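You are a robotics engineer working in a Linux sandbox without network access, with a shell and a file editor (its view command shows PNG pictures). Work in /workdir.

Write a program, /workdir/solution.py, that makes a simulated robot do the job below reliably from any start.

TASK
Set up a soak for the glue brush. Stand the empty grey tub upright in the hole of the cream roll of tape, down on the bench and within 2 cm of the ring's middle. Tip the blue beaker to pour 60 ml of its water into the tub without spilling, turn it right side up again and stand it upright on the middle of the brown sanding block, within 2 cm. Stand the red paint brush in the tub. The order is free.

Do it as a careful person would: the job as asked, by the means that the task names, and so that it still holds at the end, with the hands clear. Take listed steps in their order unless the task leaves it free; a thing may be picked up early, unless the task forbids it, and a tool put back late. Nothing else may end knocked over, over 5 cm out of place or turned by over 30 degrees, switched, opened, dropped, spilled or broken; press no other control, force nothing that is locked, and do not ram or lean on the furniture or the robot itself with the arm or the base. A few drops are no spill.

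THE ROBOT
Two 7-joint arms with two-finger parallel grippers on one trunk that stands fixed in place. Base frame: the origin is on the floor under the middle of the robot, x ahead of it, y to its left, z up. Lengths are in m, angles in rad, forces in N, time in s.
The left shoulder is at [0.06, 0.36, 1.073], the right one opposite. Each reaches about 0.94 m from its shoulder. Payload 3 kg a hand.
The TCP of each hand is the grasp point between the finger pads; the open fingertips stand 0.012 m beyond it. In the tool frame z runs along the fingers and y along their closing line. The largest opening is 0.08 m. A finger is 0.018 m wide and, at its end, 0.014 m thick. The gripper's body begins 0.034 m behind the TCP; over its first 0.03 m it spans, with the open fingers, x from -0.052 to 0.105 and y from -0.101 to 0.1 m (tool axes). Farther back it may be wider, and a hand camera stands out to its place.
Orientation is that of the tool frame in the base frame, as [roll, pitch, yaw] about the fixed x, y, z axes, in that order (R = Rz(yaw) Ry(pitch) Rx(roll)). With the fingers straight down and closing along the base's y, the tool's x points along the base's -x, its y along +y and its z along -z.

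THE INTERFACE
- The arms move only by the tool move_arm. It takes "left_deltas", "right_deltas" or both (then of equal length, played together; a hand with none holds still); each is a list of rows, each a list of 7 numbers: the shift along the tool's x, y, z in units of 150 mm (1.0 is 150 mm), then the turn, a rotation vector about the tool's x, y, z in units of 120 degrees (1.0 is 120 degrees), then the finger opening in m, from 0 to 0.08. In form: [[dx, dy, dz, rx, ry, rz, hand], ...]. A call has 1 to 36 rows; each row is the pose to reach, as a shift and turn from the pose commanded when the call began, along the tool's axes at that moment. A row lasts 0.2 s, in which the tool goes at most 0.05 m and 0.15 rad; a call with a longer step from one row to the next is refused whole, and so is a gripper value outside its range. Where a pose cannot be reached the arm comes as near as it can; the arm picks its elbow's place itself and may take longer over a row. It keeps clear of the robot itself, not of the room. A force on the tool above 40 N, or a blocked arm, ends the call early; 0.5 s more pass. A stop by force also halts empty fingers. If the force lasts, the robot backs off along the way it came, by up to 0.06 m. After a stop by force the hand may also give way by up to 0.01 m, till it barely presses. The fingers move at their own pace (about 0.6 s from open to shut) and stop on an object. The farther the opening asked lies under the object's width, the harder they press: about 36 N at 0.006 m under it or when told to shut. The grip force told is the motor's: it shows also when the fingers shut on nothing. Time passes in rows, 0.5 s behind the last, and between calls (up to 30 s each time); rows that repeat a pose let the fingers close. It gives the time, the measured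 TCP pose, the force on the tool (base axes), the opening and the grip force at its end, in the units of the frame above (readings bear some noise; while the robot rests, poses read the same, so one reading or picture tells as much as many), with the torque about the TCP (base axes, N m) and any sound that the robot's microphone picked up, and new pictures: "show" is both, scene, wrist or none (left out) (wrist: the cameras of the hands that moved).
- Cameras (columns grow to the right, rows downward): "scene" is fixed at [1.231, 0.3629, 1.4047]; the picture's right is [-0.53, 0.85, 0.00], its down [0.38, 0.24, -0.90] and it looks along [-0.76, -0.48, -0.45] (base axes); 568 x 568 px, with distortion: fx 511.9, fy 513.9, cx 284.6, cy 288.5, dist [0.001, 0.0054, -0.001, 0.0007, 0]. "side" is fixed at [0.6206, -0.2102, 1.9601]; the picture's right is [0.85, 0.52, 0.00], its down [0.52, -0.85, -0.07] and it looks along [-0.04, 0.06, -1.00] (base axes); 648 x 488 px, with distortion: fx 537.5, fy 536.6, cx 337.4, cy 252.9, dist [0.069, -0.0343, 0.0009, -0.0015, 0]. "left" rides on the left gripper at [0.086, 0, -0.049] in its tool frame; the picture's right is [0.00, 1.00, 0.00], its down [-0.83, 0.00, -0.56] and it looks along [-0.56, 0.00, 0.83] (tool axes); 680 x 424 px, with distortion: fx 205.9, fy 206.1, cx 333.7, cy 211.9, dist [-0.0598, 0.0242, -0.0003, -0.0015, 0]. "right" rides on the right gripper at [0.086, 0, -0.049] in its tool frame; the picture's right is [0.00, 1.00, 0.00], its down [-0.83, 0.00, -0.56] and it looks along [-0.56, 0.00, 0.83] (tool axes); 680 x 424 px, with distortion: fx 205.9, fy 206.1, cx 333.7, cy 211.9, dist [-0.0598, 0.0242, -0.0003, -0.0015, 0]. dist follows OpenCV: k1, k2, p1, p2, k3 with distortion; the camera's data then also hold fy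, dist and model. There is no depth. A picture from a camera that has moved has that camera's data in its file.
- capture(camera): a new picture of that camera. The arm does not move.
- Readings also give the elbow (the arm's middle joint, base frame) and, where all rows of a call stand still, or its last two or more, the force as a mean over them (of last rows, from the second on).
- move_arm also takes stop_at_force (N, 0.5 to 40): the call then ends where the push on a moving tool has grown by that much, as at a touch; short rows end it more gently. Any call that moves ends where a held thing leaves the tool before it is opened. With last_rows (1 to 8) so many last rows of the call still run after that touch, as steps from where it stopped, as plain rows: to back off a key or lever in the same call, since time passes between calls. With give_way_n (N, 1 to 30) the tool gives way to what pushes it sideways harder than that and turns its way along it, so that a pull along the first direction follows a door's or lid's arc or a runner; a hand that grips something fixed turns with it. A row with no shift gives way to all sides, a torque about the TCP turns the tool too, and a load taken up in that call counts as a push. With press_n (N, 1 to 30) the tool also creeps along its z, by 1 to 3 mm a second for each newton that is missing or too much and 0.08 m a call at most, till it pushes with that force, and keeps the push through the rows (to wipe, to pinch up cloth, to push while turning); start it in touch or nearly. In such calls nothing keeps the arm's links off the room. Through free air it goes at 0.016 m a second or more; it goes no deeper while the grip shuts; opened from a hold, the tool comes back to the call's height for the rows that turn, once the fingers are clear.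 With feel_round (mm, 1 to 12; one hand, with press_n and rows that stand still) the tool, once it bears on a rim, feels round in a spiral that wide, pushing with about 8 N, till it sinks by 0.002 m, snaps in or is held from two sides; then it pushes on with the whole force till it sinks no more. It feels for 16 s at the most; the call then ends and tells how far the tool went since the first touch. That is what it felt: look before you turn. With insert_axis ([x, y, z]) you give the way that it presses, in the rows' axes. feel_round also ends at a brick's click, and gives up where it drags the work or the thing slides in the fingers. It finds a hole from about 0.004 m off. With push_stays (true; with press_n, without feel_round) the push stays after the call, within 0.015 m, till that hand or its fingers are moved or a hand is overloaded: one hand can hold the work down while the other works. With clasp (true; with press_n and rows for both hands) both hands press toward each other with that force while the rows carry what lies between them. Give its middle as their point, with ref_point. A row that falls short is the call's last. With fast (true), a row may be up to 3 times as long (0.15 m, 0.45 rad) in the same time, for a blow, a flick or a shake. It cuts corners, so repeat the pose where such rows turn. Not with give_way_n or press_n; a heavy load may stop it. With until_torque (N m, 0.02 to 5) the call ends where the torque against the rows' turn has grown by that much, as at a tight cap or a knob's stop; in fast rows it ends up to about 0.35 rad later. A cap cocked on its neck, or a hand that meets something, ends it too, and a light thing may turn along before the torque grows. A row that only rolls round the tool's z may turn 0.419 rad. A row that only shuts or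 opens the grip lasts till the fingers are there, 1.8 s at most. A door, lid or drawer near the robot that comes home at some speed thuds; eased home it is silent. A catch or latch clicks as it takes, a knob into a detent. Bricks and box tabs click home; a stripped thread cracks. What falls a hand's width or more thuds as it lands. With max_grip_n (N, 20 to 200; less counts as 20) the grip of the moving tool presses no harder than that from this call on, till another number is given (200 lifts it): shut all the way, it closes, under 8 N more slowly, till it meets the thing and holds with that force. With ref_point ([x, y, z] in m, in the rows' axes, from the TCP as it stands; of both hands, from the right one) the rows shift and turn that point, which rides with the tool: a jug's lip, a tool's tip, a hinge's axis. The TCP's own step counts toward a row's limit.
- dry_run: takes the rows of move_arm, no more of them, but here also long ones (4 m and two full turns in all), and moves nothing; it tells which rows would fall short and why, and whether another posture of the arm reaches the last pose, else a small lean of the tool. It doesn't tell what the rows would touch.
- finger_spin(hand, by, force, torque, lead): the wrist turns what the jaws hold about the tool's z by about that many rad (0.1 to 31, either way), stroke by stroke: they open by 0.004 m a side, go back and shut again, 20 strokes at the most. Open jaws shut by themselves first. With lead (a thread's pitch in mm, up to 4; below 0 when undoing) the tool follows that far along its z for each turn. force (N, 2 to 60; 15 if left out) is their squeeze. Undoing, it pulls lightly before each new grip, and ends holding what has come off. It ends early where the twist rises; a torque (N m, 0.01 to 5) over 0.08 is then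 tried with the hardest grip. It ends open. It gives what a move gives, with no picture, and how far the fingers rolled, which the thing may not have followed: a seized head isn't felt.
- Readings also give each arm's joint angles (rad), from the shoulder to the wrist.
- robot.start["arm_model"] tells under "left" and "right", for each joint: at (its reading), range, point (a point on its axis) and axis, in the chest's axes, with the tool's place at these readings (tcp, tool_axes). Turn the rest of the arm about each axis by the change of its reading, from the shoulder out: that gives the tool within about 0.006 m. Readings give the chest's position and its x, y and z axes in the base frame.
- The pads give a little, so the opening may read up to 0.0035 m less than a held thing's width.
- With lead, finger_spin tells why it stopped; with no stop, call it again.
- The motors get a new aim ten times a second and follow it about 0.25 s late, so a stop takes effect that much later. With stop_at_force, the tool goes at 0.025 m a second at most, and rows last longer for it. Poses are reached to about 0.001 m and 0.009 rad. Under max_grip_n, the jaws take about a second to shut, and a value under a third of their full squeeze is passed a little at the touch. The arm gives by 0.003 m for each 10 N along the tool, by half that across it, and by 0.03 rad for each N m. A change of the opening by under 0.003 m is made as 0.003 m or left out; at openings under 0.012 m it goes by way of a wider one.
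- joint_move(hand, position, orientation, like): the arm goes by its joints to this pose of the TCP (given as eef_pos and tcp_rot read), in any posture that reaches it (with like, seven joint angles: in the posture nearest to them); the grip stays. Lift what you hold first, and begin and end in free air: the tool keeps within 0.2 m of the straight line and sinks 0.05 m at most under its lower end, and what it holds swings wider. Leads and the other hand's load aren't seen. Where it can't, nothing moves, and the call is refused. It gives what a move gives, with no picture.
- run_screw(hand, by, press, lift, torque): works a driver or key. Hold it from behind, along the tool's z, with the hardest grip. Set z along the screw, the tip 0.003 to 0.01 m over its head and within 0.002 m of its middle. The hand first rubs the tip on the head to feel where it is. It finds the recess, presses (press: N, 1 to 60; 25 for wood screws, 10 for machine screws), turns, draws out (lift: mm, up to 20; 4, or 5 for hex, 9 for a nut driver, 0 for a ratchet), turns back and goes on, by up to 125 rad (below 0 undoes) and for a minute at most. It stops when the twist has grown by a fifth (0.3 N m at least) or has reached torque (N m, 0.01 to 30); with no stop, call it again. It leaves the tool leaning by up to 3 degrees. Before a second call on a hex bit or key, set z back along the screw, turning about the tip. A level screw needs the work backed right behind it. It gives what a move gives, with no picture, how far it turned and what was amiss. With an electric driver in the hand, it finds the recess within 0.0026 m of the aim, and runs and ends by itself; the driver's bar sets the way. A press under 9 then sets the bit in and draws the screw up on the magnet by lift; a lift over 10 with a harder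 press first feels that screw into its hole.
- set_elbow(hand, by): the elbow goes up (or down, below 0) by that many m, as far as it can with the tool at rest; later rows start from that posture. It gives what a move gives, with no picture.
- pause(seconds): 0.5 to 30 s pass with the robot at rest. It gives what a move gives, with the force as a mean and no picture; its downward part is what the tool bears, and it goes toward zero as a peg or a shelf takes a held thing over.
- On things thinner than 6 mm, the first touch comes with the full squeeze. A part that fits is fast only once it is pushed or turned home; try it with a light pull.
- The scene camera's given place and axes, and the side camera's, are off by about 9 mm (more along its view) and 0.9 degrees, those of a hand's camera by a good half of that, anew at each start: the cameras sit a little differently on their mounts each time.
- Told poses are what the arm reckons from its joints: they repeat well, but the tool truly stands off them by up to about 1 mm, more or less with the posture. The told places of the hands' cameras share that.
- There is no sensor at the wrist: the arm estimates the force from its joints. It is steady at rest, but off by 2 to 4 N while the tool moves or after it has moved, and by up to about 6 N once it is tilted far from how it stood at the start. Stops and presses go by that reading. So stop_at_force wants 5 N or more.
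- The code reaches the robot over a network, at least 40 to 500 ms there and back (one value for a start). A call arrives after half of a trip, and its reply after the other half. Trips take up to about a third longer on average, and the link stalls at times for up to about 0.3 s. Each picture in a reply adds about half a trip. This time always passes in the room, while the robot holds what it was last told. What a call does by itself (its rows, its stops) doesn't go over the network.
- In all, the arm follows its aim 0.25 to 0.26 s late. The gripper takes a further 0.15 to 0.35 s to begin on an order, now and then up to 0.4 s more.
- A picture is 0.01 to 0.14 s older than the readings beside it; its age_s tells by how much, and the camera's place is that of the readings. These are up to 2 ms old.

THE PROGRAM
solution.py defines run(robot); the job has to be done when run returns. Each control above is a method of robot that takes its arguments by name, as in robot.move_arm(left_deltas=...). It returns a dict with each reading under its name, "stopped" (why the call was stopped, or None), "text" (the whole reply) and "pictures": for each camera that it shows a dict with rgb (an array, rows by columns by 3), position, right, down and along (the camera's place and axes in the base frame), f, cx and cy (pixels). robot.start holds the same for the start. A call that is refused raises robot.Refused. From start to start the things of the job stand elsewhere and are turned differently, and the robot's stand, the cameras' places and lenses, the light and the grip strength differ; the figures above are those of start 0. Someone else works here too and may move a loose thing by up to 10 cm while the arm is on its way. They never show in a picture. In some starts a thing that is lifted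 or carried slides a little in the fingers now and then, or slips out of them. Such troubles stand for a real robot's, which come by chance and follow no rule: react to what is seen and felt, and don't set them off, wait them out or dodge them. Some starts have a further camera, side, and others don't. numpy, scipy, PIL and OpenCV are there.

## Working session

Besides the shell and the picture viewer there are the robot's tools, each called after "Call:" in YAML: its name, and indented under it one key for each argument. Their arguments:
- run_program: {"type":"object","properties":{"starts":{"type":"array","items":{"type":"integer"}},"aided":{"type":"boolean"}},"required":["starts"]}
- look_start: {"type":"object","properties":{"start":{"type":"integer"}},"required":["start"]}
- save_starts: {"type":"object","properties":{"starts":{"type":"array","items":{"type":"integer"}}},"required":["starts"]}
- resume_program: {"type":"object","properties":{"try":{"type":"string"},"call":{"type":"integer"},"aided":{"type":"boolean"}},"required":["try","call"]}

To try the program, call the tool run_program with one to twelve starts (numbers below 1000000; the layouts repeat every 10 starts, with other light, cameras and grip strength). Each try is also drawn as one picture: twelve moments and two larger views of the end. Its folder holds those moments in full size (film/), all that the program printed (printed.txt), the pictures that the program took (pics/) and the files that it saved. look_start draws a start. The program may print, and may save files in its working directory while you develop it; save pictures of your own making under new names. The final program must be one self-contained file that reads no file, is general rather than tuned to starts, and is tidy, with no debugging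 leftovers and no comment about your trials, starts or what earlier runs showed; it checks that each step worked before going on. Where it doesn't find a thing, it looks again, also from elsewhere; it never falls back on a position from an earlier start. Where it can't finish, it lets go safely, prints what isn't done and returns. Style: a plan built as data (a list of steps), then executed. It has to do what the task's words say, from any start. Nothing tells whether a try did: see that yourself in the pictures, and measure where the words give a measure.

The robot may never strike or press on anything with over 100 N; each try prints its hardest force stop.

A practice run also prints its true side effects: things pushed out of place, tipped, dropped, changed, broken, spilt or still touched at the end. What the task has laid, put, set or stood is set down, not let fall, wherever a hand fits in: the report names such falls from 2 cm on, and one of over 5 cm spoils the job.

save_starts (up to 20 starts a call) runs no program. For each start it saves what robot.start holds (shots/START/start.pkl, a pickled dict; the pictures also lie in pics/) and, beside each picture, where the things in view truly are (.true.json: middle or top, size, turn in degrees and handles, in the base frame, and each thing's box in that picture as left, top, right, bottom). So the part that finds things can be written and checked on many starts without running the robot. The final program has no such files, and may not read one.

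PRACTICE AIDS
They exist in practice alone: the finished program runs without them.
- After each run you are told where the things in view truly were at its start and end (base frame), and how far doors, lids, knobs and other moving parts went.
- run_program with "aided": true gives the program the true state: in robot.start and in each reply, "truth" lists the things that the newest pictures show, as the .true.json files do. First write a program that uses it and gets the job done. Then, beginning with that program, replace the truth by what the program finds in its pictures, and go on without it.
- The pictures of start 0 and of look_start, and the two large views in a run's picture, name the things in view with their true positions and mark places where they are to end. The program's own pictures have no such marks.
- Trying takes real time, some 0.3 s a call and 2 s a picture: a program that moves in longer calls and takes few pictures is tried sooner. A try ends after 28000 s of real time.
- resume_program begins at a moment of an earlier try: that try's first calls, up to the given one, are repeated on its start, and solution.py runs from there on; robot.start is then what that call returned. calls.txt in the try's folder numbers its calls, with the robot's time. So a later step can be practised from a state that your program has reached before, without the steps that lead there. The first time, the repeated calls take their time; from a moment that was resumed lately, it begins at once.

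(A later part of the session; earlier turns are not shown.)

```bash
cd /workdir && cat src/a_head.py src/b_arm.py
```

```text
"""Set up a soak for the glue brush.

The tub goes into the tape ring, 60 ml of water are poured into it, the beaker is stood on the
sanding block and the brush in the tub. Everything is found with the two hand cameras.
Lengths are in m, angles in rad and volumes in ml.
"""
from collections import namedtuple
from copy import copy
from itertools import combinations, product

import cv2
import numpy as np
from scipy import ndimage
from scipy.optimize import brentq, least_squares, minimize
from scipy.spatial.transform import Rotation

rad = np.radians
UP = np.array([0.0, 0.0, 1.0])

DOSE = 60.0
BENCH_GUESS = 0.85
TUB_R, TUB_H, TUB_FLOOR = 0.038, 0.085, 0.004
RING_R, RING_CORE_R, RING_H = 0.056, 0.041, 0.025
BEAKER_R, BEAKER_FOOT_R, BEAKER_H = 0.034, 0.027, 0.080
BLOCK_SIZE = np.array([0.110, 0.062, 0.030])
BRUSH_HALF_THICK = 0.006
OPEN = 0.08


class Setback(Exception):
    """A step did not work out; it may be tried again."""


# ---------------------------------------------------------------- geometry

def unit(v):
    return v / np.linalg.norm(v, axis=-1, keepdims=True)


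def level(heading):
    return np.array([np.cos(heading), np.sin(heading), 0.0])


def bearing(v):
    return np.arctan2(v[1], v[0])


def turn(rotvec):
    return Rotation.from_rotvec(rotvec).as_matrix()


def rotvec_of(matrix):
    return Rotation.from_matrix(matrix).as_rotvec()


def apart(a, b):
    """Distance of two points as seen from above."""
    return np.hypot(a[0] - b[0], a[1] - b[1])


def at_height(point, z):
    return np.array([point[0], point[1], z])


class Pose(namedtuple("Pose", "p R")):
    """A rigid placement: origin p and axes R (as columns)."""

    def __matmul__(self, other):
        return Pose(self.p + self.R @ other.p, self.R @ other.R)

    def inverse(self):
        return Pose(-self.R.T @ self.p, self.R.T)

    def place(self, points):
        return np.asarray(points) @ self.R.T + self.p

    def shifted(self, by):
        return Pose(self.p + by, self.R)

    def toward(self, other, share):
        spin = turn(share * rotvec_of(self.R.T @ other.R))
        return Pose(self.p + share * (other.p - self.p), self.R @ spin)

    def gap(self, other):
        return np.linalg.norm(other.p - self.p), np.linalg.norm(rotvec_of(self.R.T @ other.R))


def tool_axes(heading, lean=0.0):
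    """Fingers down with the camera toward `heading`; `lean` swings the fingertips that way."""
    z = level(heading) * np.sin(lean) - UP * np.cos(lean)
    x = level(heading) * np.cos(lean) + UP * np.sin(lean)
    return np.column_stack([x, np.cross(z, x), z])


def box_points(xs, ys, zs):
    return np.array(list(product(xs, ys, zs)), float)


# ---------------------------------------------------------------- the arms

HAND_HULL = np.vstack([
    box_points([-0.022, 0.022], np.linspace(-0.101, 0.101, 9), [-0.034]),
    box_points([-0.032, 0.032], np.linspace(-0.101, 0.101, 9), [-0.06, -0.10]),
    box_points([-0.052], [-0.025, 0, 0.025], [-0.034, -0.08]),
    box_points([0.068, 0.105], [-0.02, 0, 0.02], [-0.034, -0.07]),
    box_points([-0.045, 0.045], [-0.045, 0.045], [-0.14, -0.2]),
])
FINGER_HULL = np.vstack([box_points([-0.009, 0.009], [-0.054, -0.04, 0.04, 0.054], [0.012]),
                         box_points([-0.011, 0.011], [-0.066, 0.066], [-0.025])])
WRIST_RADIUS = 0.075


class Chain:
    """Forward and inverse kinematics of one arm, for many postures at once."""

    def __init__(self, start, side):
        model, chest = start["arm_model"][side], np.array(start["chest position"])
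        self.home = np.array(model["at"])
        self.low, self.high = np.array(model["range"]).T
        self.points = np.array(model["point"]) + chest
        self.axes = unit(np.array(model["axis"]))
        self.tool = Pose(np.array(model["tcp"]) + chest, np.array(model["tool_axes"]).T)

    def forward(self, q):
        """Tool origins, tool axes, joint points and Jacobians (turns weighted by 0.3 m)."""
        R, t = np.tile(np.eye(3), (len(q), 1, 1)), np.zeros((len(q), 3))
        points, axes = [], []
        for point, axis, angle in zip(self.points, self.axes, (q - self.home).T):
            points.append(R @ point + t)
            axes.append(R @ axis)
            R = R @ turn(angle[:, None] * axis)
            t = points[-1] - R @ point
        points, axes, p = np.stack(points, 1), np.stack(axes, 1), R @ self.tool.p + t
        jacobian = np.concatenate([np.cross(axes, p[:, None] - points), 0.3 * axes], 2)
        return p, R @ self.tool.R, points, jacobian.transpose(0, 2, 1)

    def margins(self, q):
        return np.minimum(q - self.low, self.high - q)

    def solve(self, q, p, R, rounds):
        """Move the postures q toward the poses (p, R); also gives what is left of the way."""
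        for _ in range(rounds):
            here, axes, _, jacobian = self.forward(q)
            miss = np.hstack([p - here, 0.3 * rotvec_of(R @ axes.transpose(0, 2, 1))])
            free = jacobian * np.clip(self.margins(q) / 0.5, 0.05, 1)[:, None]
            system = free @ jacobian.transpose(0, 2, 1) + 2e-4 * np.eye(6)
            step = (free.transpose(0, 2, 1) @ np.linalg.solve(system, miss[..., None]))[..., 0]
            step /= np.maximum(1, np.abs(step).max(1, keepdims=True) / 0.3)
            q = np.clip(q + step, self.low, self.high)
        return q, np.linalg.norm(miss, axis=1)


Route = namedtuple("Route", "tag poses extra", defaults=[0.0])
Choice = namedtuple("Choice", "tag poses posture cost")


def clearance(points, posts, floor):
    """Least distance from each set of points to the floor and to upright posts (x, y, radius, top)."""
    least = points[..., 2].min(-1) - floor
    for x, y, radius, top in posts:
        out = np.hypot(points[..., 0] - x, points[..., 1] - y) - radius
        over = points[..., 2] - top
        away = np.where((out > 0) & (over > 0), np.hypot(out, over), np.maximum(out, over))
        least = np.minimum(least, away.min(-1))
    return least


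def rate_routes(chain, routes, posts, floor, posture=None, fingers=True):
    """Rank equally long tool routes by reach, joint room and clearance; impossible ones are left out.

    With a posture they are followed from there, otherwise from any elbow-up posture.
    """
    if posture is None:
        seeds = [[0, 0.5, 0, 1.6, q5, 1.0, q7] for q5 in (-1.2, 1.2) for q7 in (-2.6, -0.9, 1.0)]
    else:
        seeds = [posture]
    p = np.repeat([[pose.p for pose in route.poses] for route in routes], len(seeds), 0)
    R = np.repeat([[pose.R for pose in route.poses] for route in routes], len(seeds), 0)
    q, _ = chain.solve(np.tile(seeds, (len(routes), 1)).astype(float), p[:, 0], R[:, 0], 25)
    first, hull = q, np.vstack([HAND_HULL, FINGER_HULL]) if fingers else HAND_HULL
    worst, travel = np.zeros(len(q)), np.zeros(len(q))
    for k in range(p.shape[1]):
        before = q
        q, miss = chain.solve(q, p[:, k], R[:, k], 8)
        _, _, joints, jacobian = chain.forward(q)
        hand = p[:, k, None] + hull @ R[:, k].transpose(0, 2, 1)
        room = np.minimum(clearance(hand, posts, floor),
                          clearance(joints[:, 3:], posts, floor) - WRIST_RADIUS)
        overhang = np.maximum(hand[..., 0].max(1), joints[:, 5:, 0].max(1) + 0.05) - p[:, k, 0]
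        agility = np.linalg.svd(jacobian, compute_uv=False)[:, -1]
        cost = (3 * np.maximum(0, 1 - chain.margins(q).min(1) / 0.45) ** 2
                + 4 * np.maximum(0, 1 - agility / 0.09) ** 2
                + 4 * np.maximum(0, 1 - room / 0.02) ** 2
                + 8 * np.maximum(0, overhang - 0.09) + 0.3 * np.abs(q[:, 2]))
        worst = np.maximum(worst, np.where((miss > 0.0015) | (room < 0.002), np.inf, cost))
        travel += np.abs(q - before).max(1)
    total = worst + 0.15 * travel + np.repeat([route.extra for route in routes], len(seeds))
    return [Choice(routes[i // len(seeds)].tag, routes[i // len(seeds)].poses, first[i], total[i])
            for i in np.argsort(total) if np.isfinite(total[i])]


class Arm:
    """One arm with its gripper; keeps track of the measured and of the commanded pose."""

    def __init__(self, robot, side):
        self.robot, self.side = robot, side
        self.chain = Chain(robot.start, side)
        self.shoulder = self.chain.points[0]
        self.jaws = OPEN
        self.aim = None
        self.note(robot.start)

    def note(self, reply):
        """Take in the readings of a reply."""
        self.stopped = reply["stopped"]
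        axes = Rotation.from_euler("xyz", reply[self.side + "_tcp_rot"]).as_matrix()
        self.pose = Pose(np.array(reply[self.side + "_eef_pos"]), axes)
        self.posture = np.array(reply[self.side + "_joint angles"])
        self.opening, self.squeeze = reply[self.side + "_opening"], reply[self.side + "_gripper_force"]
        off = np.inf if self.aim is None or self.stopped else np.dot(self.aim.gap(self.pose), [1, 0.15])
        self.aim = self.pose if off > 0.006 else self.aim.toward(self.pose, 0.2)
        TRACE(self, reply)

    def send(self, poses, **options):
        """Play the poses as rows; tells whether the call ran to its end."""
        back = self.aim.inverse()
        steps = [back @ pose for pose in poses]
        rows = [[*(s.p / 0.15), *(rotvec_of(s.R) / rad(120)), self.jaws] for s in steps]
        reply = self.robot.move_arm(**{self.side + "_deltas": np.array(rows).tolist()}, **options)
        self.aim = poses[-1]
        self.note(reply)
        return not self.stopped

    def glide(self, *poses, speed=0.15, spin=0.55, hold=0.0, **options):
        """Go through the poses with a soft start and end; tells whether nothing stopped the arm."""
        keys = [self.aim, *poses]
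        gaps = np.array([a.gap(b) for a, b in zip(keys, keys[1:])])
        times = np.r_[0, np.cumsum(np.max(gaps / [speed, spin], axis=1) + 1e-6)]
        ramp = min(0.6, times[-1])
        count = int(np.ceil((times[-1] + ramp) / 0.2))
        clock = (np.arange(count) + 0.5) * (times[-1] + ramp) / count
        pace = np.minimum(1, np.minimum(clock, clock[::-1]) / ramp)
        marks = np.interp(np.cumsum(pace) / pace.sum() * times[-1], times, np.arange(len(keys)))
        index = np.minimum(marks.astype(int), len(keys) - 2)
        rows = [keys[i].toward(keys[i + 1], mark - i) for i, mark in zip(index, marks)]
        rows += [poses[-1]] * int(round(hold / 0.2))
        return all(self.send(rows[i:i + 36], **options) for i in range(0, len(rows), 36))

    def move(self, *poses, **options):
        """Like glide, but the last pose has to be reached."""
        if not self.glide(*poses, **options):
            raise Setback(f"the {self.side} arm was stopped: {self.stopped}")
        shift, twist = self.pose.gap(poses[-1])
        if shift > 0.008 or twist > 0.05:
            raise Setback(f"the {self.side} arm fell short by {shift * 1000:.0f} mm")

    def swing(self, pose, posture):
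        """Go through free air, by the joints, to the pose in the given posture."""
        reply = self.robot.joint_move(hand=self.side, position=pose.p.tolist(), like=posture.tolist(),
                                      orientation=Rotation.from_matrix(pose.R).as_euler("xyz").tolist())
        self.aim = pose
        self.note(reply)
        if self.stopped:
            raise Setback(f"the {self.side} arm was stopped: {self.stopped}")

    def travel(self, pose):
        """Swing to a pose with the fingers down, in the arm's usual posture."""
        self.swing(pose, self.chain.solve(self.chain.home[None], pose.p[None], pose.R[None], 20)[0][0])

    def grip(self, opening):
        self.jaws = opening
        self.send([self.aim] * 3)

    def rest(self, seconds):
        self.note(self.robot.pause(seconds=seconds))

    def outward(self, point):
        """Heading from the shoulder to a point."""
        return bearing(point - self.shoulder)
```

```bash
cd /workdir && cat src/g_job.py
```

```text
# ---------------------------------------------------------------- the job

# For the left hand, mirrored for the right: x, y, height over the bench, heading and lean in degrees.
VIEWPOINTS = [(0.62, 0.28, 0.28, 0, 0), (0.64, 0.42, 0.20, -50, 0), (0.70, 0.28, 0.19, 0, 30),
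              (0.62, 0.10, 0.20, 50, 0), (0.66, 0.05, 0.25, 0, 10)]
PARKING = (0.50, 0.45, 0.30, 0, 0)
WORK_AREA = (0.42, -0.75), (1.0, 0.65)
POSTS = {"tub": (TUB_R, TUB_H), "ring": (RING_R, RING_H), "beaker": (BEAKER_R, BEAKER_H), "block": (0.06, 0.03)}
PERCHES = {"tub": [0, RING_H], "beaker": [0, BLOCK_SIZE[2]]}
GRIP_WIDTHS = {"tub": (0.068, 0.079), "beaker": (0.056, 0.070), "brush": (0.012, 0.030)}
TURN_SLACK = {"tub": 0.1, "beaker": 0.001, "brush": 0.15}
BRUSH_JAWS = 0.045
GENTLY = dict(speed=0.08, spin=0.35)


class Hand(Arm):
    """An arm with its camera."""

    mount, wood = Pose(np.zeros(3), np.eye(3)), np.zeros(3)

    def snap(self):
        return PIC(self, self.robot.capture(camera=self.side))["pictures"][self.side], self.pose, self.opening

    def look(self):
        return View(*self.snap(), self.mount, self.wood)

    def viewpoint(self, x, y, height, heading, lean):
        side = np.sign(self.shoulder[1])
        return Pose(np.array([x, side * y, BENCH_GUESS + height]), tool_axes(np.pi + side * rad(heading), rad(lean)))

    def sweep(self, shift):
        """Look over this side of the bench and calibrate the camera; gives the views and the bench's height."""
        shots = []
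        for number, viewpoint in enumerate(VIEWPOINTS):
            (self.move if number else self.travel)(self.viewpoint(*viewpoint).shifted(shift))
            shots.append(self.snap())
        views = [View(*shot, Hand.mount, Hand.wood) for shot in shots]
        self.mount, bench = calibrate(views)
        self.wood = wood_tone(views, bench)
        return [View(*shot, self.mount, self.wood) for shot in shots], bench

    def withdraw(self, height):
        """Draw the fingers back and rise to a height, where they are lower."""
        if self.pose.p[2] < height - 0.03:
            back = backed_off(self.aim)
            self.glide(back, speed=0.05)
            self.glide(back.shifted(UP * max(0, height - back.p[2])))


class Job:
    """What is known of the bench, and the robot's skills. Only one hand works at a time."""

    def __init__(self, robot):
        self.hands = [Hand(robot, "left"), Hand(robot, "right")]
        self.hand = self.hands[1]
        self.bench, self.sweeps = BENCH_GUESS, 0
        self.at = {}
        self.load = self.held = self.origin = self.trail = None
        self.water = self.keep = self.pouring = None

    # ---- getting about

    def park(self):
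        self.hand.withdraw(self.bench + 0.24)
        self.hand.travel(self.hand.viewpoint(*PARKING))

    def use(self, hand):
        """Get a hand ready for a swing through free air, with the other out of its way."""
        if hand is not self.hand:
            self.park()
        self.hand = hand
        hand.withdraw(self.bench + 0.2)

    def rate(self, hand, routes, ignored, **options):
        posts = [(*self.at[name].p[:2], radius, self.at[name].p[2] + height)
                 for name, (radius, height) in POSTS.items() if name != ignored]
        return rate_routes(hand.chain, routes, posts, self.bench, **options)

    def start_route(self, name, routes, sequel=None, **options):
        """Swing the better placed hand to the start of the best way to take a thing, minding what follows."""
        ranked = []
        for hand in self.hands:
            choices = self.rate(hand, routes(hand), name, **options)
            for choice in list({choice.tag: choice for choice in reversed(choices)}.values()):
                ranked.append((choice.cost, hand, choice))
        ranked = sorted(ranked, key=lambda entry: entry[0])[:6]
        if sequel:
            onward = [self.rate(hand, sequel(choice), name, posture=choice.posture) for _, hand, choice in ranked]
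            ranked = [(cost + ways[0].cost, hand, choice) for (cost, hand, choice), ways in zip(ranked, onward) if ways]
        if not ranked:
            raise Setback(f"there is no way to reach the {name}")
        _, hand, choice = min(ranked, key=lambda entry: entry[0])
        self.use(hand)
        hand.swing(choice.poses[0], choice.posture)
        return choice.tag

    def best_way(self, routes):
        """The best of some ways to go on with the held thing."""
        ways = self.rate(self.hand, routes, self.load, posture=self.hand.posture)
        if not ways:
            raise Setback(f"there is no way to go on with the {self.load}")
        return ways[0]

    # ---- seeing

    def sweep(self):
        """Search the whole bench, each time from slightly different places; gives likely poses of each thing."""
        views, heights = [], []
        shift = 0.02 * min(self.sweeps, 1) * level(2.4 * self.sweeps)
        self.sweeps += 1
        for hand in self.hands:
            self.use(hand)
            seen, height = hand.sweep(shift)
            views, heights = views + seen, heights + [height]
        self.bench = np.mean(heights)
        return {name: search(views, shape, self.bench, *WORK_AREA) for name, shape in SHAPES.items()}

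    def survey(self):
        self.at = {name: found[0][1] for name, found in self.sweep().items() if found[0][0] > 0.15}

    def all_found(self):
        return len(self.at) == len(SHAPES)

    def spot(self, view, name, guess=None):
        """Find a thing in a picture, at or near where it was; tells whether it is seen."""
        shape, guess = SHAPES[name], guess or self.at[name]
        view = view.without(part.points[::3] for other in {"tub", "beaker", self.load} - {name, None}
                            for part in placed(SHAPES[other], self.at[other]))
        pose, result = settle(view, shape, guess)
        DBG.append(f"   spot {name} again {np.round(pose.p, 4)} support {result.support:.2f} seen {result.seen:.2f} moved {1000 * apart(pose.p, guess.p):.1f}")
        if result.support < 0.62 or result.seen < 0.3 or apart(pose.p, guess.p) > 0.008:
            found = [(score, *settle(view, shape, pose)) for perch in PERCHES.get(name, [0]) for score, pose in
                     search([view], shape, self.bench + perch, guess.p - 0.14, guess.p + 0.14, 1)]
            score, pose, result = max(found, key=lambda entry: entry[0] * entry[2].support)
            DBG.append(f"   spot {name} search {np.round(pose.p, 4)} score {score:.2f} support {result.support:.2f} seen {result.seen:.2f}")
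            if result.support < 0.45 or result.seen < 0.3 or score < shape.least_score * result.seen ** 3:
                return False
        rest = min(PERCHES.get(name, [0]), key=lambda perch: abs(self.bench + perch - pose.p[2]))
        self.at[name] = Pose(at_height(pose.p, self.bench + rest), turn(UP * bearing(pose.R[:, 0])))
        return True

    def look_down_on(self, spot, height=0.2, turned=0.0):
        hand = min(self.hands, key=lambda hand: apart(hand.shoulder, spot))
        heading, reach = hand.outward(spot), np.clip(apart(hand.shoulder, spot), 0.45, 0.72)
        self.use(hand)
        hand.travel(Pose(at_height(hand.shoulder + reach * level(heading), self.bench + height),
                         tool_axes(heading + np.pi + turned)))
        return hand.look()

    def find(self, name):
        """Look for a thing from above; failing that, from another side and then all over the bench."""
        if any(self.spot(self.look_down_on(self.at[name].p, *view), name) for view in [(0.2, 0), (0.27, 0.7)]):
            return
        if not any(self.spot(self.look_down_on(guess.p), name, guess) for _, guess in self.sweep()[name]):
            raise Setback(f"the {name} is nowhere to be seen")

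    def follow(self, view, name):
        """See that a thing is still where the hand is going, and correct its place."""
        before = self.at[name]
        if not self.spot(view, name):
            raise Setback(f"the {name} is no longer where it was")
        if before.gap(self.at[name])[0] > 0.015 or (name == "brush" and before.gap(self.at[name])[1] > 0.2):
            raise Setback(f"the {name} has been moved")

    # ---- holding

    def take(self, name, grip, stations):
        """Close in on a thing, looking at it from each station, and grip it."""
        hand = self.hand
        self.follow(hand.look(), name)
        for station in stations:
            hand.move(station(grip(self.at[name])))
            self.follow(hand.look(), name)
        hand.jaws = BRUSH_JAWS if name == "brush" else OPEN
        goal = grip(self.at[name])
        hand.move(stations[-1](goal), hold=0.2)
        if not hand.glide(goal, stop_at_force=8) and hand.pose.gap(goal)[0] > 0.003:
            raise Setback(f"the fingers met something on their way to the {name}")
        hand.grip(0.0)
        held = hand.pose.inverse() @ self.at[name]
        self.load, self.held = name, Pose(held.p * [1, 0, 1], held.R)
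        self.origin, self.trail = self.at[name], []
        self.watch()

    def holds(self):
        if not self.load:
            return False
        narrowest, widest = GRIP_WIDTHS[self.load]
        return narrowest < self.hand.opening < widest and self.hand.squeeze > 5

    def watch(self):
        """See how the held thing lies in the fingers by now; gives the view."""
        view = self.hand.look()
        held, result = track(view, SHAPES[self.load], self.held, TURN_SLACK[self.load])
        DBG.append(f"   watch {self.load} {np.round(held.p * 1000, 1)} turn {np.degrees(self.held.gap(held)[1]):.1f} support {result.support:.2f}")
        if not self.holds() or result.support < 0.3:
            raise Setback(f"the {self.load} is not in the fingers")
        self.held = held
        self.at[self.load] = self.hand.pose @ held
        return view

    def carry(self, *poses, **options):
        self.hand.move(*poses, **options)
        self.trail += poses

    def tool_for(self, goal):
        return goal @ self.held.inverse()

    def lower(self, goal, force):
        """Lower the held thing till it is borne; gives its height over the goal."""
        down = self.tool_for(goal)
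        self.hand.glide(down.shifted(UP * 0.035), **GENTLY)
        if self.hand.glide(down.shifted(UP * 0.008), stop_at_force=force):
            self.hand.glide(down.shifted(-UP * 0.003), speed=0.012, stop_at_force=force)
        self.at[self.load] = self.hand.pose @ self.held
        return self.at[self.load].p[2] - goal.p[2]

    def release(self, opening=OPEN):
        self.load = None
        self.hand.grip(opening)
        self.hand.withdraw(self.bench + 0.2)

    def let_go(self):
        """Put back what is still held, and draw the open hand clear."""
        if self.holds():
            self.hand.glide(*reversed([self.hand.aim, *self.trail][1 if self.trail else 0:]), **GENTLY)
            self.lower(self.origin, 8)
        elif self.load:
            self.at[self.load] = Pose(at_height(self.hand.pose.p, self.bench), self.origin.R)
        self.release()

    # ---- the tub

    def take_tub(self):
        self.find("ring")
        self.find("tub")
        way = self.start_route("tub", lambda hand: tub_routes(hand, self.at["tub"].p, self.at["ring"].p))
        self.take("tub", lambda tub: tub_grip(tub.p, *way),
                  [lambda grip: grip.shifted(UP * 0.075), lambda grip: grip.shifted(UP * 0.042)])

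    def seat_tub(self):
        start, ring = self.origin.p, self.at["ring"].p
        path = np.linspace(start, ring, 20)
        height = 0.02 + max(self.at[name].p[2] + top for name, (radius, top) in POSTS.items() if name != "tub"
                            and min(apart(self.at[name].p, point) for point in path) < radius + TUB_R + 0.02)

        def over(spot, z):
            return Pose(at_height(spot, z), self.origin.R)

        self.carry(self.tool_for(over(start, height)), speed=0.05)
        self.watch()
        self.carry(self.tool_for(over(ring, height)), speed=0.1)
        for nudge in (0, 0.0025, -0.0025):
            self.follow(self.watch(), "ring")
            self.hand.move(self.tool_for(over(self.at["ring"].p, self.bench + RING_H + 0.007)), stop_at_force=10)
            self.follow(self.watch(), "ring")
            spot = self.at["ring"].p + nudge * unit(self.hand.pose.R[:, 0] * [1, 1, 0])
            if self.lower(over(spot, self.bench), 20) < 0.005:
                self.at["tub"] = over(spot, self.bench)
                return self.release()
            self.hand.move(self.hand.aim.shifted(UP * 0.015), speed=0.04)
        raise Setback("the tub does not go into the ring")

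    def tub_is_seated(self):
        self.find("tub")
        self.find("ring")
        tub, ring = self.at["tub"].p, self.at["ring"].p
        return apart(tub, ring) < 0.008 and tub[2] < self.bench + 0.01

    # ---- the beaker

    def take_beaker(self):
        if self.load == "beaker":
            return
        self.find("beaker")

        def pours(choice):
            held = choice.poses[2].inverse() @ self.at["beaker"]
            return pour_routes(choice.poses[0], held, self.at["tub"].p, rad(76))

        way = self.start_route("beaker", lambda hand: beaker_routes(hand, self.at["beaker"].p), pours)
        self.take("beaker", lambda beaker: beaker_grip(beaker.p, *way), [lambda grip: beside(grip).shifted(UP * 0.03), beside])
        rim = self.held.place(UP * BEAKER_H)
        self.carry(self.tool_for(Pose(at_height(self.origin.p, self.bench + TUB_H + 0.025), self.origin.R)),
                   speed=0.04, hold=0.6)
        self.gauge()
        if (self.held.place(UP * BEAKER_H) - rim) @ self.held.R[:, 2] < -0.008:
            raise Setback("the beaker has slid down in the fingers")

    def gauge(self, least=5.0, most=150.0):
        """Read the water in the held beaker and how the beaker leans; gives the ml, or None if unclear."""
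        view = self.watch()
        held, volume, evidence = read_water(view, self.held, least, most)
        if held.gap(self.held)[1] > rad(4):
            held = track(view, SHAPES["beaker"], held, TURN_SLACK["beaker"])[0]
            held, volume, evidence = read_water(view, held, least, most)
        DBG.append(f"   gauge V {volume:.1f} tilt {np.degrees(tilt_of(self.hand.pose @ held)):.1f} turn {np.degrees(self.held.gap(held)[1]):.1f} evidence {np.round(evidence, 2)}")
        if evidence.min() < 0.25:
            return None
        self.held = held
        self.at["beaker"] = self.hand.pose @ held
        return volume

    def tip(self, tilt, spin, hold=0.0):
        """Bring the beaker to a tilt, its lip staying over the tub."""
        heading, skew = self.pouring
        lipped = with_lip(self.held, skew)
        now = tilt_of(self.hand.aim @ lipped)
        tilts = np.linspace(now, tilt, 2 + int(abs(tilt - now) / rad(5)))[1:]
        self.hand.move(*[tipped_beaker(self.at["tub"].p, heading, t) @ lipped.inverse() for t in tilts],
                       speed=0.08, spin=spin, hold=hold)

    def gauge_upright(self):
        for wait in (1, 8, 8):
            self.hand.rest(wait)
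            volume = self.gauge()
            if volume:
                return volume
        raise Setback("the water's level is not to be seen")

    def pour(self):
        way = self.best_way(pour_routes(self.hand.aim, self.held, self.at["tub"].p, rad(76)))
        self.pouring = way.tag
        self.carry(*way.poses[:6], **GENTLY)
        if self.keep is None:
            self.water = self.gauge_upright()
        else:
            self.gauge(self.water - 8, self.water + 8)
        try:
            self.tip(min(rad(50), tilt_retaining(self.water) - rad(8)), 0.3, hold=0.4)
            before = self.held
            self.follow(self.watch(), "tub")
            self.gauge(self.water - 10, self.water + 10)
            if before.gap(self.held)[1] < rad(5):
                self.held = Pose(self.held.place(UP * BEAKER_H) - before.R[:, 2] * BEAKER_H, before.R)
            self.keep = self.water - DOSE if self.keep is None else self.keep
            tilt = tilt_retaining(self.keep + 6)
            for _ in range(6):
                self.tip(tilt, 0.1, hold=2.0)
                expected = water_volume(tilt, BRIMMING_MARK)
                volume = self.gauge(most=self.water + 3) if expected < 56 else None
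                if volume is None:
                    self.tip(0, 0.3, hold=8)
                    self.water = self.gauge_upright()
                else:
                    self.water, tilt = volume, tilt_of(self.at["beaker"])
                if self.water < self.keep + 1.5:
                    break
                tilt += min(rad(6), tilt_retaining(self.keep) - tilt_retaining(self.water))
        finally:
            if self.holds():
                self.tip(0, 0.3)

    def dose_is_poured(self):
        if self.keep is None or self.water > self.keep + 3:
            return False
        print(f"Poured {DOSE + self.keep - self.water:.1f} ml.")
        return True

    def stand_beaker(self):
        self.hand.rest(4)
        self.gauge(self.water - 8, self.water + 8)
        for _ in range(3):
            before = self.at["block"].p
            way = self.best_way(set_down_routes(self.hand.aim, self.held, before + UP * BLOCK_SIZE[2]))
            self.carry(*way.poses[:6], **GENTLY)
            if not self.spot(self.watch(), "block"):
                self.find_later = "block"
                raise Setback("the block is no longer where it was")
            if apart(before, self.at["block"].p) < 0.015:
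                break
        goal = Pose(self.at["block"].p + UP * BLOCK_SIZE[2], turn(UP * way.tag))
        self.carry(way.poses[6].shifted(self.at["block"].p - before), **GENTLY)
        self.hand.move(goal.shifted(UP * 0.025) @ with_lip(self.held, 0).inverse(), hold=0.6, **GENTLY)
        self.gauge(self.water - 8, self.water + 8)
        goal = Pose(goal.p, goal.R @ with_lip(self.held, 0).R.T @ self.held.R)
        if self.lower(goal, 6) > 0.008:
            raise Setback("the beaker met something above the block")
        self.at["beaker"] = goal
        self.release()

    def beaker_is_on_block(self):
        self.find("beaker")
        self.find("block")
        beaker, block = self.at["beaker"].p, self.at["block"].p
        return apart(beaker, block) < 0.012 and beaker[2] > self.bench + 0.02

    # ---- the brush

    def take_brush(self):
        self.find("tub")
        self.find("brush")

        def dips(choice):
            return dip_routes(choice.poses[0], choice.poses[2].inverse() @ self.at["brush"], self.at["tub"].p)

        way = self.start_route("brush", lambda hand: brush_routes(self.at["brush"]), dips, fingers=False)
        self.take("brush", lambda brush: brush_grip(brush, *way),
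                  [lambda grip: grip.shifted(UP * 0.09), lambda grip: grip.shifted(UP * 0.03)])

    def stand_brush(self):
        self.carry(self.hand.aim.shifted(UP * 0.2), speed=0.1)
        self.watch()
        way = self.best_way(dip_routes(self.hand.aim, self.held, self.at["tub"].p))
        self.carry(*way.poses[:10])
        self.watch()
        over, floor, rim = dip_poses(self.at["tub"].p, way.tag, self.held)
        self.carry(over)
        if self.hand.glide(floor.shifted(UP * 0.01), stop_at_force=8):
            self.hand.glide(floor, rim, speed=0.02, stop_at_force=6)
        if self.hand.pose.p[2] > floor.p[2] + 0.02:
            raise Setback("the brush met something above the tub's floor")
        self.release(BRUSH_JAWS)
        self.hand.withdraw(self.bench + 0.28)
        self.hand.jaws = OPEN

    def brush_is_standing(self):
        for turned in (0, 0.8):
            view = self.look_down_on(self.at["tub"].p, 0.28, turned)
            self.spot(view, "tub")
            DBG.append(f"   leaning {leaning_brush(view, self.at['tub'].p):.2f}")
            if leaning_brush(view, self.at["tub"].p) > 0.5:
                return True
        return False


# ---------------------------------------------------------------- the plan

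Step = namedtuple("Step", "name actions check")
ATTEMPTS = 5
PLAN = [
    Step("find the things on the bench", [Job.survey], Job.all_found),
    Step("stand the tub in the ring", [Job.take_tub, Job.seat_tub], Job.tub_is_seated),
    Step("pour 60 ml into the tub", [Job.take_beaker, Job.pour], Job.dose_is_poured),
    Step("stand the beaker on the block", [Job.take_beaker, Job.stand_beaker], Job.beaker_is_on_block),
    Step("stand the brush in the tub", [Job.take_brush, Job.stand_brush], Job.brush_is_standing),
]


def carry_out(job, step, setbacks):
    """Do a step till its check holds; tells whether it did."""
    for attempt in range(ATTEMPTS):
        try:
            TAG[0] = step.name.split()[2]
            if attempt and step.check(job):
                return True
            for action in step.actions:
                TAG[0] = action.__name__
                action(job)
            TAG[0] = step.check.__name__
            if step.check(job):
                return True
            raise Setback("the check failed")
        except setbacks as setback:
            print(f"Setback in '{step.name}': {setback}")
            DBG.append(f"SETBACK {setback}")
            TAG[0] = "let_go"
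            job.let_go()
    return False


def job(robot):
    job = Job(robot)
    undone = list(PLAN)
    while undone and carry_out(job, undone[0], (Setback, robot.Refused)):
        undone.pop(0)
    job.park()
    print("Not done: " + "; ".join(step.name for step in undone) if undone else "All done.")
```

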